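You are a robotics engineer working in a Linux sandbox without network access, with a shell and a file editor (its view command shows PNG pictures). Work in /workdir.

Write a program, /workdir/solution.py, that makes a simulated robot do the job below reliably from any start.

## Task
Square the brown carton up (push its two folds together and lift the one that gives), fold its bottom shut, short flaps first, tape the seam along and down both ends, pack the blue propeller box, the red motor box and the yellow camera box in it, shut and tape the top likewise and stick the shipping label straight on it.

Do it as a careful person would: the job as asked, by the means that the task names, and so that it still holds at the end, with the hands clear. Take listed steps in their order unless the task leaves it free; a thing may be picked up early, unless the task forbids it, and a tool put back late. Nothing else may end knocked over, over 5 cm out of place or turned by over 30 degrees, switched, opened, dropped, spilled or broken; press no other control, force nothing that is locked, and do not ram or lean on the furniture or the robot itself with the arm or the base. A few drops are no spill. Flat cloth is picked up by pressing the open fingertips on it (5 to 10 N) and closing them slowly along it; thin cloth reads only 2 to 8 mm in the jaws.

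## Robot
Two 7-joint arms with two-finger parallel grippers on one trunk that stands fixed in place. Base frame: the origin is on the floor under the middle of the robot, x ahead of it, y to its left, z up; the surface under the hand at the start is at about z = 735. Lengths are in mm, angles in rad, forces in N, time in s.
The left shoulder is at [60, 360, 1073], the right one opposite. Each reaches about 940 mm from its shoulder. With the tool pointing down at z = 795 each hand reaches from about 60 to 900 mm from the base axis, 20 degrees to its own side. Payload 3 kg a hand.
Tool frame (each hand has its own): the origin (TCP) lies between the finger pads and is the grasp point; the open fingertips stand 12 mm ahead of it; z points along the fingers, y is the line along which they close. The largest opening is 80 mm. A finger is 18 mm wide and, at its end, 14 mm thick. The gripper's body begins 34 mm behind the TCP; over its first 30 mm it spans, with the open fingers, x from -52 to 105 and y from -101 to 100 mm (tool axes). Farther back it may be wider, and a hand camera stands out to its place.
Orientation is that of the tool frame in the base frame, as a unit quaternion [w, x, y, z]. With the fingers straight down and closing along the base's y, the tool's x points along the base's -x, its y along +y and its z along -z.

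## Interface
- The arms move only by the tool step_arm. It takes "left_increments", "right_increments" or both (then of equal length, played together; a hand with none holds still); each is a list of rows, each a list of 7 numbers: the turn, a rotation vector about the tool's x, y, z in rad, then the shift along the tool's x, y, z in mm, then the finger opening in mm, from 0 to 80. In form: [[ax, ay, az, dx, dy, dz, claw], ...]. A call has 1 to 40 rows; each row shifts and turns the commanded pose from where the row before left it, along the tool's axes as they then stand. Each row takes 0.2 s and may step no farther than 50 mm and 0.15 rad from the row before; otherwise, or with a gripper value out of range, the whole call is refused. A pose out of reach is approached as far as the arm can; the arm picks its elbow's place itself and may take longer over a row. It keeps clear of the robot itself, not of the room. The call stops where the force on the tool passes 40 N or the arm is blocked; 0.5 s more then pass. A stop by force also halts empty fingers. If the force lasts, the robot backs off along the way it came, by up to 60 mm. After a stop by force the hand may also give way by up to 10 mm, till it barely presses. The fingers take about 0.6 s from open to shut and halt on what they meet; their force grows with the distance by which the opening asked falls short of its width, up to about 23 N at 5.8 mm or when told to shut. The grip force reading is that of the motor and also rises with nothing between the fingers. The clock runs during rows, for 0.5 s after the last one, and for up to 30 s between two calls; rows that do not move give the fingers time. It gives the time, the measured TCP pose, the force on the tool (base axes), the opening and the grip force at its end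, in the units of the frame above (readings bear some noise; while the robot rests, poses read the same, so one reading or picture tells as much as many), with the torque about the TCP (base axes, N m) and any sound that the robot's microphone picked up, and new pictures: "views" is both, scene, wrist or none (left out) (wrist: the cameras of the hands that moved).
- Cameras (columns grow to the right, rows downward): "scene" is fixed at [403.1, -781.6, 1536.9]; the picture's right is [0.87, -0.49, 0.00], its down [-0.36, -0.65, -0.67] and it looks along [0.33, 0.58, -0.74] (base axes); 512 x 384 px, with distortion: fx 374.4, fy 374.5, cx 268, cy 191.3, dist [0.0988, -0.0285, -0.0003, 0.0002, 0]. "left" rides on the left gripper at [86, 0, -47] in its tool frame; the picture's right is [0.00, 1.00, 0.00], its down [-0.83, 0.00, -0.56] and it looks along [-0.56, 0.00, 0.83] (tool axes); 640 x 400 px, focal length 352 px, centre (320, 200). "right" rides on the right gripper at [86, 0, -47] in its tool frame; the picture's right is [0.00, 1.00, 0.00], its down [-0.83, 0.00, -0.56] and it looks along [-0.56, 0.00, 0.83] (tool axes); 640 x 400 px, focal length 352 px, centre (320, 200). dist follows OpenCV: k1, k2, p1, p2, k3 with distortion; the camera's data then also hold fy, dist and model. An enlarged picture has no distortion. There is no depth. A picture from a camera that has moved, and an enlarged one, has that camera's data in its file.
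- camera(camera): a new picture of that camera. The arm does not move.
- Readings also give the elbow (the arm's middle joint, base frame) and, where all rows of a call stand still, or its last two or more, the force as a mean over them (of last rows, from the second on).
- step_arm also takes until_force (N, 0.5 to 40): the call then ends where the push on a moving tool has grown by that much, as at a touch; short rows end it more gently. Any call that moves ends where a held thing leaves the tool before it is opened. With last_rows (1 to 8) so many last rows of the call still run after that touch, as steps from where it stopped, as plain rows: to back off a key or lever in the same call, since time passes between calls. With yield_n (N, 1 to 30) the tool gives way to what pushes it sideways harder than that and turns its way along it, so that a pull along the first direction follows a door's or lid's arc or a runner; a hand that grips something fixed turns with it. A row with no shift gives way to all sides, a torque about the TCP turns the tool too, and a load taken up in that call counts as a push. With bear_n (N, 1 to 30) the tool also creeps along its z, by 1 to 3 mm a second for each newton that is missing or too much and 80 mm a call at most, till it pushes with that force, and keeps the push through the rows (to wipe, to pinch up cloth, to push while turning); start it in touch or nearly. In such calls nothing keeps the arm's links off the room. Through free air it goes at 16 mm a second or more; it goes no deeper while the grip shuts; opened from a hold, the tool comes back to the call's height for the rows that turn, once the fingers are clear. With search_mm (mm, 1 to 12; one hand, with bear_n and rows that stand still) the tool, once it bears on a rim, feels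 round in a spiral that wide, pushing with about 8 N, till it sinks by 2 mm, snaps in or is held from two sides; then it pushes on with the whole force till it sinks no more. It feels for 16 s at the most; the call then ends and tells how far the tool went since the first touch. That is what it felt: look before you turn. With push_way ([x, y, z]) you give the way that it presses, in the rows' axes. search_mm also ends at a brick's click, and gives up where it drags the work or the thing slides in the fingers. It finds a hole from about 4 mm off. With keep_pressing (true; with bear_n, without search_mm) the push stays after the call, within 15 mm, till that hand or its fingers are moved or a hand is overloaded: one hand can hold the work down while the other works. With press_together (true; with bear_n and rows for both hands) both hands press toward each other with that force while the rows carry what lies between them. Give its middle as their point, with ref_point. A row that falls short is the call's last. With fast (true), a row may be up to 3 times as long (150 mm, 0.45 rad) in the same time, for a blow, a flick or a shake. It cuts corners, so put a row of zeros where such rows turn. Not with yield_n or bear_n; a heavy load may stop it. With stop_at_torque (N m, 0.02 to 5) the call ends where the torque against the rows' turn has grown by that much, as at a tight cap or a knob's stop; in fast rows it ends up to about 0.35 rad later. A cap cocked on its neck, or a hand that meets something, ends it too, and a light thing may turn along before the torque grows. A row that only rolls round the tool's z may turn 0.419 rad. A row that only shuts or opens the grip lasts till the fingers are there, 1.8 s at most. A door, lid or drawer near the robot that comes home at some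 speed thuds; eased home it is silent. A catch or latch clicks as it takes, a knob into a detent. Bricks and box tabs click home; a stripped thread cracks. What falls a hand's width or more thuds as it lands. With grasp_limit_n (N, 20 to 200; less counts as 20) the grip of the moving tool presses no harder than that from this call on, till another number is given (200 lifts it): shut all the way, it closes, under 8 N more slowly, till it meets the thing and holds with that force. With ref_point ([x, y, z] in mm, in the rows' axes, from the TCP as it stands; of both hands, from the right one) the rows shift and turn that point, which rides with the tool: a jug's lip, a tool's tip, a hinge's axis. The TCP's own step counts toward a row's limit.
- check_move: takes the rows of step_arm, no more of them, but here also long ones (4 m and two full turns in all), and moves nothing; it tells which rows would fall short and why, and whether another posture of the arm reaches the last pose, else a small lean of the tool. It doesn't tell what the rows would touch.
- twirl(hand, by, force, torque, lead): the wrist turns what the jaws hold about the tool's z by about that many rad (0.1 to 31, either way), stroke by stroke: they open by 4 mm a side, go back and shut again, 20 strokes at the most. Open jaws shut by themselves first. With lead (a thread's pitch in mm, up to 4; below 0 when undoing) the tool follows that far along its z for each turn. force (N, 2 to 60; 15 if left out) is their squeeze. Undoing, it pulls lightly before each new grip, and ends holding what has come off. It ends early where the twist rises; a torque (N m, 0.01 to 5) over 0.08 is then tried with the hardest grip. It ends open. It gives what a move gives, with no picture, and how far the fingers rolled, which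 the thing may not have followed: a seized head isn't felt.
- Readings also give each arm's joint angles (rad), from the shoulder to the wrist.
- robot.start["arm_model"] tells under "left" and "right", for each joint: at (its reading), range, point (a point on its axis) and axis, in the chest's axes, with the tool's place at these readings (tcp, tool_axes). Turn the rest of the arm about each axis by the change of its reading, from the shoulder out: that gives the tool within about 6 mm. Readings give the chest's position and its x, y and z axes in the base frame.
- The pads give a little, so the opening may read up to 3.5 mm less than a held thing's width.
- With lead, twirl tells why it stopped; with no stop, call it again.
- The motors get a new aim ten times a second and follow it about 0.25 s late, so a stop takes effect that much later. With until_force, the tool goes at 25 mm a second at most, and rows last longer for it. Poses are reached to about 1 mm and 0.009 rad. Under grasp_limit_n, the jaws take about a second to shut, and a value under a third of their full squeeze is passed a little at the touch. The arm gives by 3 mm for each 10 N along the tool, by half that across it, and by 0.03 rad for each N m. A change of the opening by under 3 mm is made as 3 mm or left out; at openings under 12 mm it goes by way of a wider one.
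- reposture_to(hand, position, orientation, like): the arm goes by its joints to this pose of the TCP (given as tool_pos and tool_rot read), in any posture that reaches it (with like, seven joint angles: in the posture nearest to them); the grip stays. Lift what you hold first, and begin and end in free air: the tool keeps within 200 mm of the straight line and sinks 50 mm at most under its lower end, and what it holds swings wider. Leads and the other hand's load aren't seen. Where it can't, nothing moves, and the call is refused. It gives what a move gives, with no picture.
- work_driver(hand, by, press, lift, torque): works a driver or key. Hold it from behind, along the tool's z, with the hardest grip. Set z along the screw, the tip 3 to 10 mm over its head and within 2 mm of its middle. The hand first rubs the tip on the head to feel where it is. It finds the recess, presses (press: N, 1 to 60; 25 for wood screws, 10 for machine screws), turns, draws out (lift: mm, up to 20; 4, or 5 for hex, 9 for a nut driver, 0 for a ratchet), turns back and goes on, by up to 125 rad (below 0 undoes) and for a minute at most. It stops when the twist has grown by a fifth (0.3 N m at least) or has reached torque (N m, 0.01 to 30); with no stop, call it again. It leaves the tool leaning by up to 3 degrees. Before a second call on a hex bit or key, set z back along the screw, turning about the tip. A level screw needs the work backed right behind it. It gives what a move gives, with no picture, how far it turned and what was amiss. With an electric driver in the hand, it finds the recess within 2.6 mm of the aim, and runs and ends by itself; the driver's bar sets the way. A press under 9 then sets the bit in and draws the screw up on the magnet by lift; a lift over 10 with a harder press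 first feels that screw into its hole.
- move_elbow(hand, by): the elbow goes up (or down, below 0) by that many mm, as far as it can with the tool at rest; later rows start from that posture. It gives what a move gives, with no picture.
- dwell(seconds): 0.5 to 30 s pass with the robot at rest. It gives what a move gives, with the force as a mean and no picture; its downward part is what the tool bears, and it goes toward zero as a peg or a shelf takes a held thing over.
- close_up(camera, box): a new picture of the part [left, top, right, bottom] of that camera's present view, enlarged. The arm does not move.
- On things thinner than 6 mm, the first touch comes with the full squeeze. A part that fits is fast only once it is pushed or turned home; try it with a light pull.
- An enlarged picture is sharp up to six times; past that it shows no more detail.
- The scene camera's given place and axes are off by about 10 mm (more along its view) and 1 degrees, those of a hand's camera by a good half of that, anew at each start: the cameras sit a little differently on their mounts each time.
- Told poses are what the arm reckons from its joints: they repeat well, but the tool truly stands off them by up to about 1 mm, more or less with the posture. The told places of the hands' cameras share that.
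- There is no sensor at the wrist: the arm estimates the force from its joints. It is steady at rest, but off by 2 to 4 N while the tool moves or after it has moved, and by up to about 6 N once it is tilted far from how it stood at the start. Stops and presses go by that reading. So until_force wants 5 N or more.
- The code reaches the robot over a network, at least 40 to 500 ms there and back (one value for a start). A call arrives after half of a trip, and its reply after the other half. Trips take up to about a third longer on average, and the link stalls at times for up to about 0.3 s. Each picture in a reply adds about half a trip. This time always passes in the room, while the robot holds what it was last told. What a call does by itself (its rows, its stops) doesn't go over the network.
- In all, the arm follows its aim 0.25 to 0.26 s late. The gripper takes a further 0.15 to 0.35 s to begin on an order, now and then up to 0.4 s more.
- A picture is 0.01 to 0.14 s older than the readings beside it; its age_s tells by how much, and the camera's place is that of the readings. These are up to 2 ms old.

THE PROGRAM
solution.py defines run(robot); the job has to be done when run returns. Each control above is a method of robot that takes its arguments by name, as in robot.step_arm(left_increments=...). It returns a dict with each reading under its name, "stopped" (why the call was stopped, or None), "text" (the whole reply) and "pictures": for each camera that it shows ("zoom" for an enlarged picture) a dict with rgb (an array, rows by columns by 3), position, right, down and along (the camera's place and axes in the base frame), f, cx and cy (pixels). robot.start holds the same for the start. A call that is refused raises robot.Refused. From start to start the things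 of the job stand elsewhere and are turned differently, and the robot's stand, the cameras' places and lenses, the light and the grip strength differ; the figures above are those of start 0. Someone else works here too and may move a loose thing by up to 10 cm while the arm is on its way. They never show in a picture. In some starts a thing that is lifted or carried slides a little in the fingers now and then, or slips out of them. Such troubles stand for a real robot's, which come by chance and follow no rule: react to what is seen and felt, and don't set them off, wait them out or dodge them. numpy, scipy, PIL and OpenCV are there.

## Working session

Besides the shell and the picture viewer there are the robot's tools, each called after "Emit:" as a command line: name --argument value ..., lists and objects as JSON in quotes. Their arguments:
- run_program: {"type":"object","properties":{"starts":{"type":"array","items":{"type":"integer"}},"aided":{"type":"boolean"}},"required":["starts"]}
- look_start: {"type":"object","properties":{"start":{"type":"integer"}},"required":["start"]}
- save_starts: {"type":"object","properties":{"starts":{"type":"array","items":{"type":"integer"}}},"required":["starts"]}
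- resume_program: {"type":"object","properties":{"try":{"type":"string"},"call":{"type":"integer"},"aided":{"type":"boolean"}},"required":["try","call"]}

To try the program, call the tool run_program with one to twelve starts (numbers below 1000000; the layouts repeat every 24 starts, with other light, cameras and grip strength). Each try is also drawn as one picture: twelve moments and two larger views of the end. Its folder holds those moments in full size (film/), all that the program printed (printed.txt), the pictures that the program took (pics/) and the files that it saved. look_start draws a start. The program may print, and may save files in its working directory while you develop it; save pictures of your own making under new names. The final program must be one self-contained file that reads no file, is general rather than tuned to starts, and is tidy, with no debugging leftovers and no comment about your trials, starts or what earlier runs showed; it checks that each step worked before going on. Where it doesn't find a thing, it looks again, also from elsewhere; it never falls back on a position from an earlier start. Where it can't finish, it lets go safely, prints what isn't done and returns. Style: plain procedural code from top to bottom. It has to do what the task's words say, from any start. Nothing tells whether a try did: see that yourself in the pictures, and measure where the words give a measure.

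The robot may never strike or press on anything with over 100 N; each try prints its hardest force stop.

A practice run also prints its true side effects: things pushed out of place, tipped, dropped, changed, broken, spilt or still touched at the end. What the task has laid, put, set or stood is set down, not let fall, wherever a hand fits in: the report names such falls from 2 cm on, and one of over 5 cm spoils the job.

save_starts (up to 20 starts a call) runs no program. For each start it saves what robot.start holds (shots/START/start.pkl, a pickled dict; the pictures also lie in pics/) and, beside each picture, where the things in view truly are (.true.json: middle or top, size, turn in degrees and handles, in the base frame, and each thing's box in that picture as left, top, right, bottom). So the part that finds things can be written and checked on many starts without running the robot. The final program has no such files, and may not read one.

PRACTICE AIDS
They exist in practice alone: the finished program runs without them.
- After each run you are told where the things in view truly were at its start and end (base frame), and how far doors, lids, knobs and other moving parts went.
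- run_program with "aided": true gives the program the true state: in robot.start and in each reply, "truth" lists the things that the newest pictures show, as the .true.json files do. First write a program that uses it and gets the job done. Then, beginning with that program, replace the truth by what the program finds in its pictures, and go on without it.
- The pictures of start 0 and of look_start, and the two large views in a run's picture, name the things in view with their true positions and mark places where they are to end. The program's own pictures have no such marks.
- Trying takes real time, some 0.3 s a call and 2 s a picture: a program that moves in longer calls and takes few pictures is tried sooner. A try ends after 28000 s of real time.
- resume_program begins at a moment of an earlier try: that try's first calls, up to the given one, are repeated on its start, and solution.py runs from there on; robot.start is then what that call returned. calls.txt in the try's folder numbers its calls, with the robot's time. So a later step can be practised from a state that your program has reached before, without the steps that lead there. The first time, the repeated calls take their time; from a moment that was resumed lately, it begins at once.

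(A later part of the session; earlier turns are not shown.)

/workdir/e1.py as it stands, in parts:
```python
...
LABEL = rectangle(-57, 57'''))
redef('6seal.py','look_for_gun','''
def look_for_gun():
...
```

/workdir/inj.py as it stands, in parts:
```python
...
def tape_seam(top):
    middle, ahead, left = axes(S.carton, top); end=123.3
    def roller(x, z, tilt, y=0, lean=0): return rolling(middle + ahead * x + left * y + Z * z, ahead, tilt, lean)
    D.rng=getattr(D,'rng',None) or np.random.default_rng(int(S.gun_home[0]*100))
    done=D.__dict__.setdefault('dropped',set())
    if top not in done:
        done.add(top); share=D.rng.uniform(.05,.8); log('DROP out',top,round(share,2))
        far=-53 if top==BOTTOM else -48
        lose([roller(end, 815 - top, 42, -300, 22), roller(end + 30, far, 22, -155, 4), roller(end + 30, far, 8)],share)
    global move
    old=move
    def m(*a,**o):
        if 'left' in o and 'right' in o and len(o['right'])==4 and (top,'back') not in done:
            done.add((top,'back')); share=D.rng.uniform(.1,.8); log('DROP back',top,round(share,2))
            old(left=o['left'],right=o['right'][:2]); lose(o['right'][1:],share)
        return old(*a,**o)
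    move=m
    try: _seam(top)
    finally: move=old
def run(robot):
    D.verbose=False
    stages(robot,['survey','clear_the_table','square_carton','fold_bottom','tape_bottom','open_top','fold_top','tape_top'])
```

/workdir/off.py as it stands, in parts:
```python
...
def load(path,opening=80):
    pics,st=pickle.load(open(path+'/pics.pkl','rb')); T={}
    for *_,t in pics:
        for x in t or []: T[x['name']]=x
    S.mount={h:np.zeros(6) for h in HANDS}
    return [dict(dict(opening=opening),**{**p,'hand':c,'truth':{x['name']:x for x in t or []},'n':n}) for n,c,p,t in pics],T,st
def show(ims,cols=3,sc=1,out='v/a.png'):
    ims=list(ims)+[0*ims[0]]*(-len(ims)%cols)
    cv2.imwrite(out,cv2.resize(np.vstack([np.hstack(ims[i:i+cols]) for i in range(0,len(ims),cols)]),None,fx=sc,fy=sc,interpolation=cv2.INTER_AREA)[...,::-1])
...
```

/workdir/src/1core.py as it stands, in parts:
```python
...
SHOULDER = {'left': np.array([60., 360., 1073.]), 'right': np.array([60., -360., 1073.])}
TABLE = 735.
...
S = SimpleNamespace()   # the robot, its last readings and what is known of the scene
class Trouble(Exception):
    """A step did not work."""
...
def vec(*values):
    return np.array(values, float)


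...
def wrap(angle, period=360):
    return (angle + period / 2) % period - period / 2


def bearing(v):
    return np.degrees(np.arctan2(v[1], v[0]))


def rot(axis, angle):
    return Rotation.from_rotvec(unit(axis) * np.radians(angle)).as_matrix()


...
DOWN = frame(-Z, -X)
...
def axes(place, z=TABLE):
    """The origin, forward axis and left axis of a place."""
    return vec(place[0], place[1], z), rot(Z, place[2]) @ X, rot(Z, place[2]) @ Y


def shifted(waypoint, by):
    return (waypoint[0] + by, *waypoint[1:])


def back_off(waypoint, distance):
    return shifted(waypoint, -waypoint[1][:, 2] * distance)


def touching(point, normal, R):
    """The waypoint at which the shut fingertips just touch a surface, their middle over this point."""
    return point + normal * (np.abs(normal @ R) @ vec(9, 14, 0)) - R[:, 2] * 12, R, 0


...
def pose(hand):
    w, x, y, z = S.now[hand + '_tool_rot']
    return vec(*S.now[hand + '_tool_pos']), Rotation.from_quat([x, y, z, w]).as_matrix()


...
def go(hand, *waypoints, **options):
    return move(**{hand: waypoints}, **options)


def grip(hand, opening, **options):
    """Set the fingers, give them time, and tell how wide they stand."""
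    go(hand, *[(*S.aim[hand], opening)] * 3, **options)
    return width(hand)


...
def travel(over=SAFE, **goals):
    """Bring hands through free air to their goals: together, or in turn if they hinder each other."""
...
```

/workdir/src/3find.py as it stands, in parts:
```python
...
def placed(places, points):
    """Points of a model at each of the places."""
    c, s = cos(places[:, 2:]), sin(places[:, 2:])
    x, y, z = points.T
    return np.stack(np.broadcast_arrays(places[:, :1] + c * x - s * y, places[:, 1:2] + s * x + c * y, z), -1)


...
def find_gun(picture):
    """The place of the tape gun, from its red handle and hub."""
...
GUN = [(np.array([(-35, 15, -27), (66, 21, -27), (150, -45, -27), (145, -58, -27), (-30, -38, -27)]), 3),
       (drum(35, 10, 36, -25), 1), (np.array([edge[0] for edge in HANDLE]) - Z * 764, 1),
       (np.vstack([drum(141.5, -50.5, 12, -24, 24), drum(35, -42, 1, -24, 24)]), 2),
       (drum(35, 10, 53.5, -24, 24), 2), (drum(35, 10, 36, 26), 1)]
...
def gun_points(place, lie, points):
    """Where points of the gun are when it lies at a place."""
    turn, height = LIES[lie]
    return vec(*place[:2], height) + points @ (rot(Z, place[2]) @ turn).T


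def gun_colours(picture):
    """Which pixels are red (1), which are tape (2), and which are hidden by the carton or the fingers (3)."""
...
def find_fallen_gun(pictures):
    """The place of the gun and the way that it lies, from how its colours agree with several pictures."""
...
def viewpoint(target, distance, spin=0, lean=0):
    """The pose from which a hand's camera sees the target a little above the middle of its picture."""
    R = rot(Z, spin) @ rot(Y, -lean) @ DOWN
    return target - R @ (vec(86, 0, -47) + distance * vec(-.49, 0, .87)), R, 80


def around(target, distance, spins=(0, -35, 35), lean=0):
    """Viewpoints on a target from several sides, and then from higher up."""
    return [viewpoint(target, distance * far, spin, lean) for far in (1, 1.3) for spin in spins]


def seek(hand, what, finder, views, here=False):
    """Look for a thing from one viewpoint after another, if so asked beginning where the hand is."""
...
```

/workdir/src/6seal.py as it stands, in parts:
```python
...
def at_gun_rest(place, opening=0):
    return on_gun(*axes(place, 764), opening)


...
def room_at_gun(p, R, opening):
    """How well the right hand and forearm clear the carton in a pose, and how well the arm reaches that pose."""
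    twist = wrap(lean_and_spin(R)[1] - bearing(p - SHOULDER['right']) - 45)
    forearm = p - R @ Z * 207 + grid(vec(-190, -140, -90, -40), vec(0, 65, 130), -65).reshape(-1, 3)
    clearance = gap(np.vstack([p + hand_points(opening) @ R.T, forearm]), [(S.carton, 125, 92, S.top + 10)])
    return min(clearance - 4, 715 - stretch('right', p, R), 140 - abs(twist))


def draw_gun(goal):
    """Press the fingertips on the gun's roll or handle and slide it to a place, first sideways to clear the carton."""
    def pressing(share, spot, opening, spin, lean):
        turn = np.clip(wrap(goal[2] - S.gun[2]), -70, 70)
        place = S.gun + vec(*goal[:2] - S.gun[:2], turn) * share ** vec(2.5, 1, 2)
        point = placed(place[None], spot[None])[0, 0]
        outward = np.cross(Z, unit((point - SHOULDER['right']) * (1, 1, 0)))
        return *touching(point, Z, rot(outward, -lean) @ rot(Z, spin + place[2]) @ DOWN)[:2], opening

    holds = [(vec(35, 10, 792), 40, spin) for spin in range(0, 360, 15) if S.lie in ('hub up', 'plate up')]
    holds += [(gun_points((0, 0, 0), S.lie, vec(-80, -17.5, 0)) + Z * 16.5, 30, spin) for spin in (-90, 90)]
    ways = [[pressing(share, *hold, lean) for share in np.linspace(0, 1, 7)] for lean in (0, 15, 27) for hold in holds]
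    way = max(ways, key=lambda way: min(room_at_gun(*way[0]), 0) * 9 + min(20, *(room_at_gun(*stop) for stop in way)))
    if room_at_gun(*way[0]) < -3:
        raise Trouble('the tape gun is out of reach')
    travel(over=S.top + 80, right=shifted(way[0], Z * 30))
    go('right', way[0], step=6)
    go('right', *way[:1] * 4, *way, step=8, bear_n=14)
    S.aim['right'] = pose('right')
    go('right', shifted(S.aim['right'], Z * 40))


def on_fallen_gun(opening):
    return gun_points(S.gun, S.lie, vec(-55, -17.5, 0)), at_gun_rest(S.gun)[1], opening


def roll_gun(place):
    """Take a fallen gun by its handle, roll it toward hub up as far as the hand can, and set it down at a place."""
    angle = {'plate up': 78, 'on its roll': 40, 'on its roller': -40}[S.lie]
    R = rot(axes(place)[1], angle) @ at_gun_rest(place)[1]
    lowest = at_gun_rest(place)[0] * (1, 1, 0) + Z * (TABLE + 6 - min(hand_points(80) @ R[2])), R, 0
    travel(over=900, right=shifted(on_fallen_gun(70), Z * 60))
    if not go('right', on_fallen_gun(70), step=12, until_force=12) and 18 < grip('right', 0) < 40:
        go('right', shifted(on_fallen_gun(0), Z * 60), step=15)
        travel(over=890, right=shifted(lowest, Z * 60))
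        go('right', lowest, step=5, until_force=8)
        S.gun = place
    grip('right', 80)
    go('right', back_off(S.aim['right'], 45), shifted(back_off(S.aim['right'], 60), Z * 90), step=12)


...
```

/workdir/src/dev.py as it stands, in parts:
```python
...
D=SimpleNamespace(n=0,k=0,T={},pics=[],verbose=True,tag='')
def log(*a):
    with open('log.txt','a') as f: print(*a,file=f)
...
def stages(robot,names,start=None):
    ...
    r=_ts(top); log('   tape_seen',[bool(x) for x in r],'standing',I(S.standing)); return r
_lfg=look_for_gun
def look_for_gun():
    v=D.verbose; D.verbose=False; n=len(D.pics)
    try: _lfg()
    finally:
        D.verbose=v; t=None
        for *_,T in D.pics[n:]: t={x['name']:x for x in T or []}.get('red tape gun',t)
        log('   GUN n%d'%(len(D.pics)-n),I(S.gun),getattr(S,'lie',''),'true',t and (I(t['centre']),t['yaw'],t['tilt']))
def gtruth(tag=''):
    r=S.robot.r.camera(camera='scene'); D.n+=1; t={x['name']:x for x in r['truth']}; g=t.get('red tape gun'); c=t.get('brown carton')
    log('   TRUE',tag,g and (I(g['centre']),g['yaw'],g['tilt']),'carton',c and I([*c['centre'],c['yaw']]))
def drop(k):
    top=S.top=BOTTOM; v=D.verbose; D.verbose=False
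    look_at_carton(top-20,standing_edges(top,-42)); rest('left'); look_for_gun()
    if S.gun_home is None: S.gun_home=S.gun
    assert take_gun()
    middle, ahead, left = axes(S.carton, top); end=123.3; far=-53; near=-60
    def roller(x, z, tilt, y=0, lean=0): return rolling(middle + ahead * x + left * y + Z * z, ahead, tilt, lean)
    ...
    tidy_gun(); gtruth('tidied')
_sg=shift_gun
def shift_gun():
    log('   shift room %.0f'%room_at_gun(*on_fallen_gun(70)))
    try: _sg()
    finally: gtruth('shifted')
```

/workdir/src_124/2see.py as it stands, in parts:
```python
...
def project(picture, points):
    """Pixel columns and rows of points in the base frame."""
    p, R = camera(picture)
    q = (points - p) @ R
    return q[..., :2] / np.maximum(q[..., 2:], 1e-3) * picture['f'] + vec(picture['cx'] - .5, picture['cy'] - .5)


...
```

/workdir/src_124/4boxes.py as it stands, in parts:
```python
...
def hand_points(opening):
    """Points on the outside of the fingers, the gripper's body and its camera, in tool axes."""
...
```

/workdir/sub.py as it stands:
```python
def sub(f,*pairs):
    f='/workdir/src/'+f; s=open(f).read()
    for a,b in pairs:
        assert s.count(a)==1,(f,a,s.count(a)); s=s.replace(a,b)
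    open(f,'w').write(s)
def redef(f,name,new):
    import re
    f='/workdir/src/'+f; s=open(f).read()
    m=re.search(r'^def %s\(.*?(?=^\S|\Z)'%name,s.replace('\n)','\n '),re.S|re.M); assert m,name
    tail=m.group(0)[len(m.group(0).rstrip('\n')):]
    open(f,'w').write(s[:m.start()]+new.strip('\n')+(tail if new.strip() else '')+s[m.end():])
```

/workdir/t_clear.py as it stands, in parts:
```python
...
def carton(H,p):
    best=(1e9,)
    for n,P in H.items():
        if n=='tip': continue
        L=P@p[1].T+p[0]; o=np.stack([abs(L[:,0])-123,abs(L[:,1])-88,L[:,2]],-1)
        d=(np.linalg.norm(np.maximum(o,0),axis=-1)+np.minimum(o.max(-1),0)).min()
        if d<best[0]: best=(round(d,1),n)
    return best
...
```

```bash
cd /workdir && python3 - <<'E'
from sub import *
redef('6seal.py','look_for_gun','''
def look_for_gun():
    """Look where the gun was last, over the right of the table and behind the carton; it may have fallen over."""
    def finder(picture):
        pictures.append(picture)
        return find_gun(picture)

    middle, ahead, _ = axes(S.carton, 780)
    pictures, views = [], around(vec(*S.gun[:2], 780) - X * 40, 330, lean=12)
    views += [viewpoint(vec(S.edge + 200, y, TABLE), 480, spin) for y, spin in ((-750, -45), (-550, 0), (-350, 60))]
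    views += [viewpoint(middle + ahead * 175, 340, S.carton[2] + spin, lean) for spin, lean in ((70, 10), (170, -18))]
    try:
        S.gun, S.lie = seek('right', 'the tape gun', finder, views), 'hub up'
    except NotFound:
        S.gun, S.lie = find_fallen_gun(pictures)
''')
redef('6seal.py','draw_gun','''
def draw_gun(goal):
    """Press the fingertips on the gun's roll or handle and slide it to a place, first sideways to clear the carton."""
    def pressing(share, spot, opening, spin, lean, aside):
        turn = np.clip(wrap(goal[2] - S.gun[2]), -70, 70)
        place = S.gun + vec(*goal[:2] - S.gun[:2], turn) * share ** vec(2.5, 1, 2)
        point = placed(place[None], spot[None])[0, 0]
        R = rot(rot(Z, bearing(point - SHOULDER['right']) + aside) @ Y, -lean) @ rot(Z, spin + place[2]) @ DOWN
        return *touching(point, Z, R)[:2], opening

    holds = [(vec(35, 10, 792), 40, spin) for spin in range(0, 360, 15) if S.lie in ('hub up', 'plate up')]
    holds += [(gun_points((0, 0, 0), S.lie, vec(-80, -17.5, 0)) + Z * 16.5, 30, spin) for spin in (-90, 90)]
    leans = (0, 0), (15, 0), (15, 70), (27, 0), (27, 40), (27, 80)
    ways = [[pressing(share, *hold, *lean) for share in np.linspace(0, 1, 7)] for lean in leans for hold in holds]
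    way = max(ways, key=lambda way: min(room_at_gun(*way[0]), 0) * 9 + min(20, *(room_at_gun(*stop) for stop in way)))
    if room_at_gun(*way[0]) < -12:
        raise Trouble('the tape gun is out of reach')
    travel(over=S.top + 80, right=shifted(way[0], Z * 50))
    go('right', way[0], step=6)
    go('right', *way[:1] * 4, *way, step=8, bear_n=14)
    S.aim['right'] = pose('right')
    go('right', shifted(S.aim['right'], Z * 40))
    S.gun = goal
''')
redef('6seal.py','on_fallen_gun','')
redef('6seal.py','roll_gun','''
def roll_gun():
    """Take a fallen gun by its handle, roll it toward hub up as far as the hand can, and set it down."""
    def lowest(roll, opening):
        rolled = rot(axes(S.gun)[1], roll) @ R
        return vec(*handle[:2], TABLE + 6 - min(hand_points(80) @ rolled[2])), rolled, opening

    handle, R = gun_points(S.gun, S.lie, vec(-55, -17.5, 0)), at_gun_rest(S.gun)[1]
    roll = {'plate up': 78, 'on its roll': 40, 'on its roller': -40}[S.lie]
    travel(over=900, right=(handle + Z * 60, R, 70))
    if not go('right', (handle, R), step=12, until_force=12) and 18 < grip('right', 0) < 40:
        go('right', (handle + Z * 60, R), shifted(lowest(roll, 0), Z * 60), step=15)
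        go('right', lowest(roll, 0), step=5, until_force=8)
        grip('right', 80)
        go('right', *[lowest(np.clip(roll, -limit, limit), 80) for limit in (65, 52, 40)], step=6, turn=4)
    go('right', (*back_off(S.aim['right'], 70), 80), shifted(back_off(S.aim['right'], 80), Z * 70), step=12)
''')
redef('6seal.py','shift_gun','''
def shift_gun():
    """Bring a gun that cannot be taken as it lies a step nearer to lying hub up in its place."""
    in_the_open = vec(S.edge + 200, -580, -25)
    way = in_the_open - S.gun
    if S.lie == 'hub up':
        draw_gun(S.gun_home)
    elif S.lie == 'on its nose' or np.linalg.norm(way[:2]) > 70 or abs(wrap(way[2])) > 35:
        draw_gun(in_the_open)
    else:
        roll_gun()
''')
sub('dev.py',("    log('   shift room %.0f'%room_at_gun(*on_fallen_gun(70)))\n",""))
s=open('inj.py').read()
s=s.replace("D.rng.uniform(.05,.8); log('DROP out'","D.rng.uniform(0,.45); log('DROP out'").replace("D.rng.uniform(.1,.8); log('DROP back'","D.rng.uniform(.05,.65); log('DROP back'")
s=s.replace("""    stages(robot,['survey','clear_the_table','square_carton','fold_bottom','tape_bottom','open_top','fold_top','tape_top'])""",
"""    def loud(): D.verbose=True
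    stages(robot,['survey','clear_the_table','square_carton','fold_bottom',loud,'tape_bottom'])""")
open('inj.py','w').write(s)
E
./build.sh dev < inj.py; sed -n '/^def draw_gun/,/^def take_gun/p' src/6seal.py | cat -s | awk 'length>120'
```

```text
(no output)
```

Emit:
run_program --starts '[141,142,144,145,146,149,150,151]' --aided true

```text
start 141: the program ran to its end; ended at 418 s after 147 calls; force stops 0; side effects: none; picture: runs/130_start141/film.png
truly, at the start (base frame, mm): brown carton middle [655.0, -220.0, 737.0], turned -90.0 degrees; blue propeller box middle [566.0, 212.0, 750.0], turned -164.0 degrees; brown carton inside top [610.0, -220.0, 823.0], turned -90.0 degrees; red motor box middle [514.0, 53.0, 752.0], turned -21.0 degrees; yellow camera box middle [568.0, -56.0, 752.0], turned 165.0 degrees; shipping label middle [755.0, 35.0, 810.0], turned -90.0 degrees; label feeder middle [781.0, 35.0, 772.0], turned -90.0 degrees; brown carton back bottom flap middle [561.0, -390.0, 747.0], turned to 0.0 degrees (shut 90.0, open 0.0); brown carton front bottom flap middle [561.0, -220.0, 737.0], turned to 0.0 degrees (shut 90.0, open 0.0); brown carton right bottom flap middle [565.0, -425.0, 740.0], turned to -0.0 degrees (shut 90.0, open 0.0); brown carton left bottom flap middle [565.0, -185.0, 744.0], turned to 0.0 degrees (shut 90.0, open 0.0); brown carton back wall middle [655.0, -390.0, 747.0], turned to 178.0 degrees (shut 90.0, open 0.0); brown carton right wall middle [655.0, -425.0, 740.0], turned to 2.0 degrees (shut 90.0, open 0.0); brown carton left wall middle [655.0, -185.0, 744.0], turned to 2.0 degrees (shut 90.0, open 0.0); brown carton back top flap middle [749.0, -390.0, 747.0], turned to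 0.0 degrees (shut 90.0, open 0.0); brown carton right top flap middle [745.0, -425.0, 740.0], turned to -0.0 degrees (shut 90.0, open 0.0)
truly, at the end (base frame, mm): brown carton middle [617.0, -242.0, 871.0], turned 23.0 degrees; blue propeller box middle [566.0, 212.0, 750.0], turned -164.0 degrees; brown carton inside top [583.0, -162.0, 916.0], turned 23.0 degrees; red motor box middle [718.0, 270.0, 752.0], turned -90.0 degrees; shipping label middle [755.0, 35.0, 810.0], turned -90.0 degrees; brown carton front bottom flap middle [603.0, -210.0, 948.0], turned to 53.4 degrees (shut 90.0, open 0.0); brown carton left bottom flap middle [514.0, -193.0, 918.0], turned to 90.1 degrees (shut 90.0, open 0.0); brown carton left wall middle [474.0, -208.0, 871.0], turned to 87.7 degrees (shut 90.0, open 0.0); brown carton front top flap middle [616.0, -241.0, 778.0], turned to 0.7 degrees (shut 90.0, open 0.0); brown carton back bottom flap middle [569.0, -111.0, 948.0], turned to 53.4 degrees (shut 90.0, open 0.0); brown carton left top flap middle [474.0, -208.0, 782.0], turned to 0.0 degrees (shut 90.0, open 0.0); brown carton right bottom flap middle [658.0, -129.0, 918.0], turned to 90.4 degrees (shut 90.0, open 0.0)
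truly, parts that move: brown carton back bottom flap turns from 90 (shut) to 0 (open) degrees: 0 at the start, -2.8 to 90.3 on the way, 53.4 at the end; brown carton front bottom flap turns from 90 (shut) to 0 (open) degrees: 0 at the start, 0 to 90.3 on the way, 53.4 at the end; brown carton right bottom flap turns from 90 (shut) to 0 (open) degrees: -0 at the start, -0 to 172 on the way, 90.4 at the end; brown carton left bottom flap turns from 90 (shut) to 0 (open) degrees: 0 at the start, 0 to 166.9 on the way, 90.1 at the end; brown carton back wall turns from 90 (shut) to 0 (open) degrees: 178 at the start, 87.2 to 178 on the way, 92.3 at the end; brown carton right wall turns from 90 (shut) to 0 (open) degrees: 2 at the start, 2 to 92.8 on the way, 87.7 at the end; brown carton left wall turns from 90 (shut) to 0 (open) degrees: 2 at the start, 2 to 92.8 on the way, 87.7 at the end; brown carton back top flap turns from 90 (shut) to 0 (open) degrees: 0 at the start, -0.9 to 1.3 on the way, 1.3 at the end

start 142: the program ran to its end; ended at 753 s after 328 calls; force stops 7, the hardest at 50 N; side effects: none; picture: runs/130_start142/film.png
truly, at the start (base frame, mm): brown carton middle [705.0, -220.0, 737.0], turned -90.0 degrees; blue propeller box middle [623.0, 155.0, 750.0], turned 154.0 degrees; brown carton inside top [660.0, -220.0, 823.0], turned -90.0 degrees; red motor box middle [572.0, -21.0, 752.0], turned 67.0 degrees; yellow camera box middle [694.0, -42.0, 752.0], turned 152.0 degrees; shipping label middle [805.0, 35.0, 810.0], turned -90.0 degrees; brown carton back bottom flap middle [611.0, -390.0, 747.0], turned to 0.0 degrees (shut 90.0, open 0.0); brown carton right bottom flap middle [615.0, -425.0, 740.0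], turned to -0.0 degrees (shut 90.0, open 0.0); brown carton front bottom flap middle [611.0, -220.0, 737.0], turned to 0.0 degrees (shut 90.0, open 0.0); brown carton left bottom flap middle [615.0, -185.0, 744.0], turned to 0.0 degrees (shut 90.0, open 0.0); brown carton back wall middle [705.0, -390.0, 747.0], turned to 178.0 degrees (shut 90.0, open 0.0); brown carton right wall middle [705.0, -425.0, 740.0], turned to 2.0 degrees (shut 90.0, open 0.0); label feeder middle [831.0, 35.0, 772.0], turned -90.0 degrees; brown carton left wall middle [705.0, -185.0, 744.0], turned to 2.0 degrees (shut 90.0, open 0.0); brown carton back top flap middle [799.0, -390.0, 747.0], turned to 0.0 degrees (shut 90.0, open 0.0); brown carton right top flap middle [795.0, -425.0, 740.0], turned to -0.0 degrees (shut 90.0, open 0.0)
truly, at the end (base frame, mm): brown carton middle [642.0, -266.0, 871.0], turned 15.0 degrees; blue propeller box middle [620.0, 270.0, 750.0], turned -180.0 degrees; brown carton inside top [619.0, -183.0, 916.0], turned 15.0 degrees; red motor box middle [771.0, 270.0, 752.0], turned 90.0 degrees; yellow camera box middle [680.0, 165.0, 752.0], turned 180.0 degrees; shipping label middle [805.0, 35.0, 810.0], turned -90.0 degrees; brown carton front bottom flap middle [633.0, -233.0, 948.0], turned to 53.4 degrees (shut 90.0, open 0.0); brown carton left bottom flap middle [547.0, -204.0, 918.0], turned to 90.1 degrees (shut 90.0, open 0.0); brown carton left wall middle [505.0, -214.0, 871.0], turned to 87.7 degrees (shut 90.0, open 0.0); brown carton front top flap middle [642.0, -266.0, 778.0], turned to 0.4 degrees (shut 90.0, open 0.0); brown carton back bottom flap middle [612.0, -131.0, 948.0], turned to 53.4 degrees (shut 90.0, open 0.0);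 brown carton left top flap middle [505.0, -214.0, 782.0], turned to 0.0 degrees (shut 90.0, open 0.0); brown carton right bottom flap middle [698.0, -159.0, 918.0], turned to 90.0 degrees (shut 90.0, open 0.0)
truly, parts that move: brown carton back bottom flap turns from 90 (shut) to 0 (open) degrees: 0 at the start, -2.8 to 90.3 on the way, 53.4 at the end; brown carton right bottom flap turns from 90 (shut) to 0 (open) degrees: -0 at the start, -0 to 172 on the way, 90 at the end; brown carton front bottom flap turns from 90 (shut) to 0 (open) degrees: 0 at the start, 0 to 90.3 on the way, 53.4 at the end; brown carton left bottom flap turns from 90 (shut) to 0 (open) degrees: 0 at the start, 0 to 163.2 on the way, 90.1 at the end; brown carton back wall turns from 90 (shut) to 0 (open) degrees: 178 at the start, 87.2 to 178 on the way, 92.3 at the end; brown carton right wall turns from 90 (shut) to 0 (open) degrees: 2 at the start, 2 to 92.8 on the way, 87.7 at the end; brown carton left wall turns from 90 (shut) to 0 (open) degrees: 2 at the start, 2 to 92.8 on the way, 87.7 at the end; brown carton back top flap turns from 90 (shut) to 0 (open) degrees: 0 at the start, -0.3 to 1.2 on the way, 1.2 at the end

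start 144: the program ran to its end; ended at 891 s after 355 calls; force stops 1, the hardest at 40 N; side effects: none; picture: runs/130_start144/film.png
truly, at the start (base frame, mm): brown carton middle [684.0, -241.0, 737.0], turned -96.0 degrees; blue propeller box middle [612.0, -20.0, 750.0], turned -173.0 degrees; brown carton inside top [639.0, -237.0, 823.0], turned -96.0 degrees; red motor box middle [739.0, -19.0, 752.0], turned -115.0 degrees; yellow camera box middle [750.0, 112.0, 752.0], turned -165.0 degrees; shipping label middle [878.0, 0.0, 810.0], turned -126.0 degrees; brown carton back bottom flap middle [573.0, -401.0, 747.0], turned to 0.0 degrees (shut 90.0, open 0.0); brown carton front bottom flap middle [590.0, -232.0, 737.0], turned to 0.0 degrees (shut 90.0, open 0.0); brown carton left bottom flap middle [598.0, -197.0, 744.0], turned to 0.0 degrees (shut 90.0, open 0.0); brown carton right bottom flap middle [574.0, -436.0, 740.0], turned to -0.0 degrees (shut 90.0, open 0.0); brown carton back wall middle [667.0, -410.0, 747.0], turned to 178.0 degrees (shut 90.0, open 0.0); brown carton left wall middle [687.0, -206.0, 744.0], turned to 2.0 degrees (shut 90.0, open 0.0); label feeder middle [899.0, -15.0, 772.0], turned -126.0 degrees
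truly, at the end (base frame, mm): brown carton middle [660.0, -230.0, 871.0], turned 19.0 degrees; blue propeller box middle [559.0, 240.0, 750.0], turned 90.0 degrees; brown carton inside top [633.0, -148.0, 916.0], turned 19.0 degrees; red motor box middle [648.0, 271.0, 752.0], turned -90.0 degrees; yellow camera box middle [753.0, 271.0, 752.0], turned 90.0 degrees; shipping label middle [878.0, 0.0, 810.0], turned -126.0 degrees; red tape gun middle [817.0, -652.0, 764.0], turned 26.0 degrees
truly, parts that move: brown carton back bottom flap turns from 90 (shut) to 0 (open) degrees: 0 at the start, -2.8 to 90.3 on the way, 90.3 at the end; brown carton front bottom flap turns from 90 (shut) to 0 (open) degrees: 0 at the start, 0 to 90.3 on the way, 90.2 at the end; brown carton left bottom flap turns from 90 (shut) to 0 (open) degrees: 0 at the start, 0 to 172 on the way, 90 at the end; brown carton right bottom flap turns from 90 (shut) to 0 (open) degrees: -0 at the start, -0 to 167.3 on the way, 90 at the end; brown carton back wall turns from 90 (shut) to 0 (open) degrees: 178 at the start, 87 to 178 on the way, 92.2 at the end; brown carton left wall turns from 90 (shut) to 0 (open) degrees: 2 at the start, 2 to 93 on the way, 87.8 at the end; brown carton back top flap turns from 90 (shut) to 0 (open) degrees: 0 at the start, -0.3 to 1.4 on the way, 0.7 at the end; brown carton front top flap turns from 90 (shut) to 0 (open) degrees: 0 at the start, 0 to 1.5 on the way, 0.8 at the end

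start 145: the program ran to its end; ended at 468 s after 160 calls; force stops 0; side effects: none; picture: runs/130_start145/film.png
truly, at the start (base frame, mm): brown carton middle [757.0, -221.0, 737.0], turned -87.0 degrees; blue propeller box middle [660.0, 210.0, 750.0], turned -57.0 degrees; brown carton inside top [712.0, -223.0, 823.0], turned -87.0 degrees; red motor box middle [752.0, 32.0, 752.0], turned -54.0 degrees; yellow camera box middle [621.0, -5.0, 752.0], turned -22.0 degrees; shipping label middle [793.0, 194.0, 810.0], turned -119.0 degrees; brown carton back bottom flap middle [671.0, -395.0, 747.0], turned to 0.0 degrees (shut 90.0, open 0.0); brown carton right bottom flap middle [676.0, -430.0, 740.0], turned to -0.0 degrees (shut 90.0, open 0.0); brown carton back wall middle [764.0, -391.0, 747.0], turned to 178.0 degrees (shut 90.0, open 0.0); brown carton front bottom flap middle [663.0, -225.0, 737.0], turned to 0.0 degrees (shut 90.0, open 0.0); brown carton left bottom flap middle [665.0, -190.0, 744.0], turned to 0.0 degrees (shut 90.0, open 0.0); brown carton left wall middle [755.0, -186.0, 744.0], turned to 2.0 degrees (shut 90.0, open 0.0); label feeder middle [815.0, 181.0, 772.0], turned -119.0 degrees; brown carton back top flap middle [858.0, -387.0, 747.0], turned to 0.0 degrees (shut 90.0, open 0.0); brown carton front top flap middle [850.0, -217.0, 737.0], turned to 0.0 degrees (shut 90.0, open 0.0); red tape gun middle [777.0, -613.0, 764.0], turned -9.0 degrees
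truly, at the end (base frame, mm): brown carton middle [675.0, -228.0, 871.0], turned 8.0 degrees; blue propeller box middle [638.0, 260.0, 750.0], turned -90.0 degrees; brown carton inside top [663.0, -142.0, 916.0], turned 8.0 degrees; red motor box middle [848.0, 347.0, 752.0], turned 0.0 degrees; yellow camera box middle [728.0, 350.0, 752.0], turned 0.0 degrees; shipping label middle [793.0, 194.0, 810.0], turned -119.0 degrees; brown carton front bottom flap middle [670.0, -193.0, 948.0], turned to 53.4 degrees (shut 90.0, open 0.0); brown carton left bottom flap middle [588.0, -154.0, 918.0], turned to 90.0 degrees (shut 90.0, open 0.0); brown carton left wall middle [545.0, -158.0, 871.0], turned to 87.7 degrees (shut 90.0, open 0.0)
truly, parts that move: brown carton back bottom flap turns from 90 (shut) to 0 (open) degrees: 0 at the start, -2.8 to 90.3 on the way, 53.4 at the end; brown carton right bottom flap turns from 90 (shut) to 0 (open) degrees: -0 at the start, -0 to 168.8 on the way, 90 at the end; brown carton back wall turns from 90 (shut) to 0 (open) degrees: 178 at the start, 88 to 178 on the way, 92.3 at the end; brown carton front bottom flap turns from 90 (shut) to 0 (open) degrees: 0 at the start, 0 to 90.3 on the way, 53.4 at the end; brown carton left bottom flap turns from 90 (shut) to 0 (open) degrees: 0 at the start, 0 to 170.9 on the way, 90 at the end; brown carton left wall turns from 90 (shut) to 0 (open) degrees: 2 at the start, 2 to 92 on the way, 87.7 at the end; brown carton back top flap turns from 90 (shut) to 0 (open) degrees: 0 at the start, -0.1 to 1.4 on the way, 1.4 at the end; brown carton front top flap turns from 90 (shut) to 0 (open) degrees: 0 at the start, 0 to 1.3 on the way, 0.1 at the end

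start 146: the program ran to its end; ended at 359 s after 131 calls; force stops 0; side effects: none; picture: runs/130_start146/film.png
truly, at the start (base frame, mm): brown carton middle [644.0, -67.0, 737.0], turned -102.0 degrees; blue propeller box middle [605.0, 216.0, 750.0], turned -162.0 degrees; brown carton inside top [600.0, -58.0, 823.0], turned -102.0 degrees; red motor box middle [745.0, 240.0, 752.0], turned 98.0 degrees; yellow camera box middle [720.0, 127.0, 752.0], turned -100.0 degrees; shipping label middle [827.0, 158.0, 810.0], turned -86.0 degrees; brown carton back wall middle [607.0, -233.0, 747.0], turned to 178.0 degrees (shut 90.0, open 0.0); brown carton back top flap middle [699.0, -254.0, 747.0], turned to 0.0 degrees (shut 90.0, open 0.0); brown carton right wall middle [600.0, -268.0, 740.0], turned to 2.0 degrees (shut 90.0, open 0.0); brown carton right top flap middle [687.0, -287.0, 740.0], turned to -0.0 degrees (shut 90.0, open 0.0); brown carton back bottom flap middle [516.0, -213.0, 747.0], turned to 0.0 degrees (shut 90.0, open 0.0); brown carton front top flap middle [735.0, -88.0, 737.0], turned to 0.0 degrees (shut 90.0, open 0.0); brown carton left wall middle [651.0, -33.0, 744.0], turned to 2.0 degrees (shut 90.0, open 0.0); brown carton right bottom flap middle [512.0, -248.0, 740.0], turned to -0.0 degrees (shut 90.0, open 0.0); brown carton left top flap middle [739.0, -52.0, 744.0], turned to 0.0 degrees (shut 90.0, open 0.0); brown carton front bottom flap middle [552.0, -47.0, 737.0], turned to 0.0 degrees (shut 90.0, open 0.0)
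truly, at the end (base frame, mm): brown carton middle [625.0, -213.0, 871.0], turned 23.0 degrees; blue propeller box middle [605.0, 216.0, 750.0], turned -162.0 degrees; brown carton inside top [591.0, -133.0, 916.0], turned 23.0 degrees; red motor box middle [745.0, 240.0, 752.0], turned 98.0 degrees; yellow camera box middle [688.0, 145.0, 752.0], turned -100.0 degrees; shipping label middle [827.0, 158.0, 810.0], turned -86.0 degrees; brown carton front bottom flap middle [612.0, -181.0, 948.0], turned to 53.4 degrees (shut 90.0, open 0.0); brown carton left bottom flap middle [523.0, -164.0, 918.0], turned to 90.0 degrees (shut 90.0, open 0.0); brown carton left wall middle [482.0, -179.0, 871.0], turned to 87.7 degrees (shut 90.0, open 0.0); brown carton back bottom flap middle [577.0, -83.0, 948.0], turned to 53.4 degrees (shut 90.0, open 0.0); brown carton back wall middle [563.0, -51.0, 871.0], turned to 92.3 degrees (shut 90.0, open 0.0); brown carton front top flap middle [625.0, -213.0, 778.0], turned to 0.5 degrees (shut 90.0, open 0.0)
truly, parts that move: brown carton back wall turns from 90 (shut) to 0 (open) degrees: 178 at the start, 87 to 178 on the way, 92.3 at the end; brown carton back top flap turns from 90 (shut) to 0 (open) degrees: 0 at the start, -1.6 to 1.5 on the way, 1.5 at the end; brown carton right wall turns from 90 (shut) to 0 (open) degrees: 2 at the start, 2 to 93 on the way, 87.7 at the end; brown carton right top flap turns from 90 (shut) to 0 (open) degrees: -0 at the start, -0 to -0 on the way, -0 at the end; brown carton back bottom flap turns from 90 (shut) to 0 (open) degrees: 0 at the start, -2.8 to 90.3 on the way, 53.4 at the end; brown carton front top flap turns from 90 (shut) to 0 (open) degrees: 0 at the start, 0 to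 3.3 on the way, 0.5 at the end; brown carton left wall turns from 90 (shut) to 0 (open) degrees: 2 at the start, 2 to 93 on the way, 87.7 at the end; brown carton right bottom flap turns from 90 (shut) to 0 (open) degrees: -0 at the start, -0 to 169.5 on the way, 90 at the end

start 149: the program ran to its end; ended at 775 s after 309 calls; force stops 0; side effects: none; picture: runs/130_start149/film.png
truly, at the start (base frame, mm): brown carton middle [770.0, -228.0, 737.0], turned -95.0 degrees; blue propeller box middle [734.0, 2.0, 750.0], turned -73.0 degrees; brown carton inside top [725.0, -224.0, 823.0], turned -95.0 degrees; red motor box middle [630.0, 151.0, 752.0], turned -101.0 degrees; yellow camera box middle [588.0, 17.0, 752.0], turned 58.0 degrees; shipping label middle [846.0, 39.0, 810.0], turned -103.0 degrees; label feeder middle [871.0, 33.0, 772.0], turned -103.0 degrees; brown carton back bottom flap middle [660.0, -388.0, 747.0], turned to 0.0 degrees (shut 90.0, open 0.0); brown carton right bottom flap middle [661.0, -424.0, 740.0], turned to -0.0 degrees (shut 90.0, open 0.0); brown carton front bottom flap middle [676.0, -219.0, 737.0], turned to 0.0 degrees (shut 90.0, open 0.0); brown carton left bottom flap middle [684.0, -185.0, 744.0], turned to 0.0 degrees (shut 90.0, open 0.0)
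truly, at the end (base frame, mm): brown carton middle [655.0, -230.0, 871.0], turned 17.0 degrees; blue propeller box middle [738.0, 267.0, 750.0], turned 0.0 degrees; brown carton inside top [630.0, -147.0, 916.0], turned 17.0 degrees; red motor box middle [630.0, 151.0, 752.0], turned -101.0 degrees; yellow camera box middle [588.0, 285.0, 752.0], turned 90.0 degrees; shipping label middle [846.0, 39.0, 810.0], turned -103.0 degrees; red tape gun middle [790.0, -652.0, 764.0], turned 5.0 degrees
truly, parts that move: brown carton back bottom flap turns from 90 (shut) to 0 (open) degrees: 0 at the start, -2.8 to 90.3 on the way, 90.3 at the end; brown carton right bottom flap turns from 90 (shut) to 0 (open) degrees: -0 at the start, -0 to 168.2 on the way, 90 at the end; brown carton front bottom flap turns from 90 (shut) to 0 (open) degrees: 0 at the start, 0 to 90.3 on the way, 90.2 at the end; brown carton left bottom flap turns from 90 (shut) to 0 (open) degrees: 0 at the start, 0 to 172 on the way, 90 at the end; brown carton back wall turns from 90 (shut) to 0 (open) degrees: 178 at the start, 87.6 to 178 on the way, 92.3 at the end; brown carton right wall turns from 90 (shut) to 0 (open) degrees: 2 at the start, 2 to 92.4 on the way, 87.7 at the end; brown carton back top flap turns from 90 (shut) to 0 (open) degrees: 0 at the start, -0.4 to 1.6 on the way, 0.7 at the end; brown carton right top flap turns from 90 (shut) to 0 (open) degrees: -0 at the start, -0 to -0 on the way, -0 at the end

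start 150: the program ran to its end; ended at 372 s after 151 calls; force stops 0; side effects: none; picture: runs/130_start150/film.png
truly, at the start (base frame, mm): brown carton middle [662.0, -179.0, 737.0], turned -77.0 degrees; blue propeller box middle [734.0, 244.0, 750.0], turned 18.0 degrees; brown carton inside top [619.0, -189.0, 823.0], turned -77.0 degrees; red motor box middle [624.0, 128.0, 752.0], turned 19.0 degrees; yellow camera box middle [570.0, 34.0, 752.0], turned 71.0 degrees; shipping label middle [797.0, 54.0, 810.0], turned -66.0 degrees; brown carton left bottom flap middle [567.0, -165.0, 744.0], turned to 0.0 degrees (shut 90.0, open 0.0); brown carton front bottom flap middle [571.0, -200.0, 737.0], turned to 0.0 degrees (shut 90.0, open 0.0); brown carton left wall middle [654.0, -145.0, 744.0], turned to 2.0 degrees (shut 90.0, open 0.0); brown carton back bottom flap middle [609.0, -365.0, 747.0], turned to 0.0 degrees (shut 90.0, open 0.0); label feeder middle [821.0, 65.0, 772.0], turned -66.0 degrees; brown carton back wall middle [700.0, -344.0, 747.0], turned to 178.0 degrees (shut 90.0, open 0.0); brown carton left top flap middle [742.0, -125.0, 744.0], turned to 0.0 degrees (shut 90.0, open 0.0); brown carton front top flap middle [754.0, -158.0, 737.0], turned to 0.0 degrees (shut 90.0, open 0.0); brown carton back top flap middle [792.0, -324.0, 747.0], turned to 0.0 degrees (shut 90.0, open 0.0)
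truly, at the end (base frame, mm): brown carton middle [651.0, -248.0, 871.0], turned 16.0 degrees; blue propeller box middle [734.0, 244.0, 750.0], turned 18.0 degrees; brown carton inside top [626.0, -164.0, 916.0], turned 16.0 degrees; red motor box middle [574.0, 269.0, 752.0], turned -90.0 degrees; yellow camera box middle [681.0, 344.0, 752.0], turned 180.0 degrees; shipping label middle [797.0, 54.0, 810.0], turned -66.0 degrees; brown carton front bottom flap middle [641.0, -214.0, 948.0], turned to 53.2 degrees (shut 90.0, open 0.0); brown carton left bottom flap middle [554.0, -187.0, 918.0], turned to 90.0 degrees (shut 90.0, open 0.0); brown carton left wall middle [512.0, -197.0, 871.0], turned to 87.7 degrees (shut 90.0, open 0.0); brown carton front top flap middle [651.0, -247.0, 778.0], turned to 0.5 degrees (shut 90.0, open 0.0); brown carton back bottom flap middle [618.0, -112.0, 948.0], turned to 53.4 degrees (shut 90.0, open 0.0); brown carton left top flap middle [512.0, -197.0, 782.0], turned to 0.0 degrees (shut 90.0, open 0.0)
truly, parts that move: brown carton left bottom flap turns from 90 (shut) to 0 (open) degrees: 0 at the start, 0 to 172 on the way, 90 at the end; brown carton front bottom flap turns from 90 (shut) to 0 (open) degrees: 0 at the start, 0 to 90.3 on the way, 53.2 at the end; brown carton left wall turns from 90 (shut) to 0 (open) degrees: 2 at the start, 2 to 92 on the way, 87.7 at the end; brown carton back bottom flap turns from 90 (shut) to 0 (open) degrees: 0 at the start, -2.8 to 90.3 on the way, 53.4 at the end; brown carton back wall turns from 90 (shut) to 0 (open) degrees: 178 at the start, 88 to 178 on the way, 92.3 at the end; brown carton left top flap turns from 90 (shut) to 0 (open) degrees: 0 at the start,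 0 to 0 on the way, 0 at the end; brown carton front top flap turns from 90 (shut) to 0 (open) degrees: 0 at the start, 0 to 1.5 on the way, 0.5 at the end; brown carton back top flap turns from 90 (shut) to 0 (open) degrees: 0 at the start, 0 to 1.3 on the way, 1.3 at the end

start 151: the program ran to its end; ended at 823 s after 340 calls; force stops 0; side effects: none; picture: runs/130_start151/film.png
truly, at the start (base frame, mm): brown carton middle [761.0, -243.0, 737.0], turned -94.0 degrees; blue propeller box middle [628.0, 91.0, 750.0], turned 17.0 degrees; brown carton inside top [716.0, -239.0, 823.0], turned -94.0 degrees; red motor box middle [591.0, -53.0, 752.0], turned -67.0 degrees; yellow camera box middle [647.0, 246.0, 752.0], turned -56.0 degrees; shipping label middle [820.0, 94.0, 810.0], turned -98.0 degrees; brown carton back bottom flap middle [654.0, -405.0, 747.0], turned to 0.0 degrees (shut 90.0, open 0.0); label feeder middle [846.0, 90.0, 772.0], turned -98.0 degrees; brown carton front bottom flap middle [667.0, -235.0, 737.0], turned to 0.0 degrees (shut 90.0, open 0.0); brown carton left bottom flap middle [674.0, -201.0, 744.0], turned to 0.0 degrees (shut 90.0, open 0.0); brown carton back wall middle [748.0, -412.0, 747.0], turned to 178.0 degrees (shut 90.0, open 0.0); brown carton left wall middle [763.0, -208.0, 744.0], turned to 2.0 degrees (shut 90.0, open 0.0); brown carton back top flap middle [841.0, -419.0, 747.0], turned to 0.0 degrees (shut 90.0, open 0.0)
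truly, at the end (base frame, mm): brown carton middle [661.0, -225.0, 871.0], turned 18.0 degrees; blue propeller box middle [798.0, 285.0, 750.0], turned 0.0 degrees; brown carton inside top [635.0, -142.0, 916.0], turned 18.0 degrees; red motor box middle [573.0, 150.0, 752.0], turned -90.0 degrees; yellow camera box middle [647.0, 246.0, 752.0], turned -56.0 degrees; shipping label middle [820.0, 94.0, 810.0], turned -98.0 degrees; red tape gun middle [704.0, -630.0, 764.0], turned -17.0 degrees
truly, parts that move: brown carton back bottom flap turns from 90 (shut) to 0 (open) degrees: 0 at the start, -2.8 to 90.3 on the way, 90.3 at the end; brown carton front bottom flap turns from 90 (shut) to 0 (open) degrees: 0 at the start, 0 to 90.3 on the way, 90.2 at the end; brown carton left bottom flap turns from 90 (shut) to 0 (open) degrees: 0 at the start, 0 to 171 on the way, 90 at the end; brown carton back wall turns from 90 (shut) to 0 (open) degrees: 178 at the start, 87.3 to 178 on the way, 92.2 at the end; brown carton left wall turns from 90 (shut) to 0 (open) degrees: 2 at the start, 2 to 92.8 on the way, 87.8 at the end; brown carton back top flap turns from 90 (shut) to 0 (open) degrees: 0 at the start, 0 to 1.4 on the way, 0.6 at the end; brown carton right bottom flap turns from 90 (shut) to 0 (open) degrees: -0 at the start, -0 to 169.3 on the way, 90 at the end; brown carton front top flap turns from 90 (shut) to 0 (open) degrees: 0 at the start, 0 to 2 on the way, 0.6 at the end
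```

```bash
cd /workdir; for d in runs/130_start*; do echo "--- $d"; sed -n '/== fold_bottom/,$p' $d/log.txt | grep "DROP\|GUN\|TRUE\|FAIL\|== tape" | sed "s/carton (.*//; s/[' ]\+/ /g; s/\.0//g; s/true.*//" | cut -c1-90 | tr '\n' ';'; echo; grep "stopped" $d/log.txt | grep -v "as much as was asked" | cut -c1-150; done
```

```text
--- runs/130_start141
 GUN n1 (670,-638,5) hub up ;DROP out 924 0.4; TRUE dropped ( (770,-178,793) , -71, 90) ; GUN n11 (761,-283,5) hub up ;FAIL NotFound( the tape gun was not found ) [( tape_bottom , 1865), ( tape , 1542), ( tidy;
--- runs/130_start142
 GUN n1 (718,-639,5) hub up ;DROP out 924 0.18; TRUE dropped ( (895,-288,790) , 129, 90) ; GUN n9 (881,-319,106) hub up ; TRUE shifted ( (910,-299,784) , 128, 90) ; GUN n6 (892,-312,113) hub up ; TRUE shifted ( (910,-300,784) , 128, 90) ; GUN n9 (884,-319,106) hub up ; TRUE shifted ( (911,-300,784) , 128, 90) ; GUN n6 (897,-309,124) hub up ; TRUE shifted ( (911,-300,784) , 128, 90) ; GUN n9 (885,-319,106) hub up ; TRUE shifted ( (913,-301,784) , 128, 90) ; GUN n6 (898,-310,123) hub up ; TRUE shifted ( (914,-301,784) , 128, 90) ; GUN n9 (888,-319,105) hub up ; TRUE shifted ( (913,-301,784) , 127, 90) ; GUN n11 (912,-301,127) on its roll ; TRUE shifted ( (913,-301,784) , 127, 90) ;FAIL Trouble( the tape gun is out of reach ) [( tape_bottom , 1865), ( tape , 1542), ( tid;
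#159 r(867,-293,848) e(6,-2,40) F(-1,0,2) g40 stopped in row 8 (right hand): the force on the tool passed its limit at 45 N (the readings are from aft
#177 r(872,-281,848) e(6,3,40) F(0,-1,3) g40 stopped in row 9 (right hand): the force on the tool passed its limit at 48 N (the readings are from afte
#204 r(870,-292,850) e(6,-1,42) F(-1,-1,5) g40 stopped in row 8 (right hand): the force on the tool passed its limit at 45 N (the readings are from af
#224 r(870,-282,847) e(4,3,39) F(1,-2,1) g40 stopped in row 9 (right hand): the force on the tool passed its limit at 50 N (the readings are from afte
#249 r(872,-292,850) e(7,-1,42) F(-1,-2,2) g40 stopped in row 8 (right hand): the force on the tool passed its limit at 40 N (the readings are from af
#268 r(873,-283,847) e(5,3,39) F(1,-1,2) g40 stopped in row 9 (right hand): the force on the tool passed its limit at 46 N (the readings are from afte
#293 r(871,-285,847) e(5,4,39) F(-1,-2,5) g40 stopped in row 9 (right hand): the force on the tool passed its limit at 47 N (the readings are from aft
--- runs/130_start144
 GUN n1 (817,-651,26) hub up ;DROP out 924 0.27; TRUE dropped None ; GUN n11 (780,-345,21) plate up ; TRUE shifted ( (706,-571,762) , -18, 176) ; GUN n11 (707,-572,-17) plate up ; TRUE shifted ( (707,-571,762) , -18, 176) ; GUN n11 (707,-571,-17) plate up ; TRUE shifted ( (698,-560,784) , -11, 90) ; GUN n11 (698,-561,-11) on its roll ; TRUE shifted ( (700,-587,764) , -47, 0) ; GUN n1 (699,-589,-48) hub up ; GUN n1 (818,-650,26) hub up ; GUN n1 (819,-650,26) hub up ;DROP back 924 0.22; TRUE dropped ( (615,-378,890) , 7, 90) ; GUN n1 (619,-335,-6) hub up ; TRUE shifted ( (650,-473,768) , 8, 6) ; GUN n1 (638,-477,5) hub up ; GUN n1 (817,-652,26) hub up ;== tape_bottom call 355 t=890;
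#333 r(573,-506,792) e(-179,199,-4) F(-1,2,6) g30 M0.05 gf1 stopped in row 29 (right hand): the force on the tool passed its limit at 40 N (the readin
--- runs/130_start145
 GUN n1 (777,-615,-8) hub up ;DROP out 924 0.36; TRUE dropped ( (917,-176,762) , -85, 176) ; GUN n11 (798,-315,-8) hub up ;FAIL NotFound( the tape gun was not found ) [( tape_bottom , 1865), ( tape , 1542), ( tidy;
--- runs/130_start146
 GUN n1 (697,-519,10) hub up ;DROP out 924 0.22; TRUE dropped None ; GUN n11 (757,-300,10) hub up ;FAIL NotFound( the tape gun was not found ) [( tape_bottom , 1865), ( tape , 1542), ( tidy;
--- runs/130_start149
 GUN n1 (791,-651,5) hub up ;DROP out 924 0.33; TRUE dropped ( (826,-330,762) , -88, 176) ; GUN n11 (825,-330,-86) plate up ; TRUE shifted ( (719,-569,762) , -35, 176) ; GUN n11 (719,-569,-33) plate up ; TRUE shifted ( (719,-542,784) , -25, 90) ; GUN n11 (720,-542,-25) on its roll ; TRUE shifted ( (723,-525,764) , -34, 0) ; GUN n1 (723,-526,-35) hub up ; GUN n1 (791,-651,5) hub up ; GUN n1 (791,-651,5) hub up ;DROP back 924 0.44; TRUE dropped ( (537,-379,764) , 1, 0) ; GUN n2 (538,-379,2) hub up ; GUN n1 (790,-652,5) hub up ;== tape_bottom call 309 t=773;
--- runs/130_start150
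 GUN n1 (705,-562,7) hub up ;DROP out 924 0.35; TRUE dropped ( (882,-142,762) , -72, 176) ; GUN n11 (784,-323,7) hub up ;FAIL NotFound( the tape gun was not found ) [( tape_bottom , 1865), ( tape , 1542), ( tidy;
--- runs/130_start151
 GUN n1 (701,-640,-11) hub up ;DROP out 924 0.2; TRUE dropped None ; GUN n11 (770,-259,43) plate up ; TRUE shifted ( (724,-497,762) , 14, 176) ; GUN n11 (726,-498,14) plate up ; TRUE shifted ( (708,-572,762) , -25, 176) ; GUN n11 (710,-573,-24) plate up ; TRUE shifted ( (698,-558,784) , -14, 90) ; GUN n11 (700,-559,-14) on its roll ; TRUE shifted ( (688,-594,764) , -40, 0) ; GUN n1 (689,-597,-41) hub up ; GUN n1 (700,-642,-11) hub up ; GUN n1 (701,-642,-11) hub up ;DROP back 924 0.34; TRUE dropped ( (608,-313,764) , -26, 0) ; GUN n1 (607,-315,-27) hub up ; TRUE shifted ( (704,-630,764) , -17, 0) ; GUN n1 (705,-632,-18) hub up ;== tape_bottom call 340 t=822;
```

```bash
cd /workdir && cat > g6.py <<'E'
from off import *
ims=[]
for s,gun,lie in((141,(770,-178,-71),'on its roll'),(145,(917,-176,-85),'plate up'),(150,(882,-142,-72),'plate up'),(146,None,None)):
    P,T,st=load('runs/130_start%d'%s); vars(S).update(st)
    pics=[p for p in P if p['hand']=='right'][-11:]
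    tr=[p['truth'].get('red tape gun') for p in pics]; tr=[t for t in tr if t]; print(s,tr and (tr[-1]['centre'],tr[-1]['yaw'],tr[-1]['tilt']))
    cols=[gun_colours(p) for p in pics]
    for k in(2,8,9,10):
        p,c=pics[k],cols[k]; im=p['rgb'].copy(); im[c==1]=(255,0,0); im[c==2]=(255,200,0); im[c==3]//=2
        if gun:
            for part,col in GUN: cv2.polylines(im,[cv2.convexHull(project(p,gun_points(gun,lie,part)).clip(-1e4,1e4).round().astype(np.int32))],True,(0,255,255),1)
        ims.append(im)
show(ims,4,.6)
E
python3 g6.py
```

```text
141 ([770.0, -178.0, 793.0], -71.0, 90)
145 ([917.0, -176.0, 762.0], -85.0, 176)
150 ([883.0, -142.0, 762.0], -72.0, 176)
146 ([716.0, -247.0, 762.0], 36.0, 176)
```

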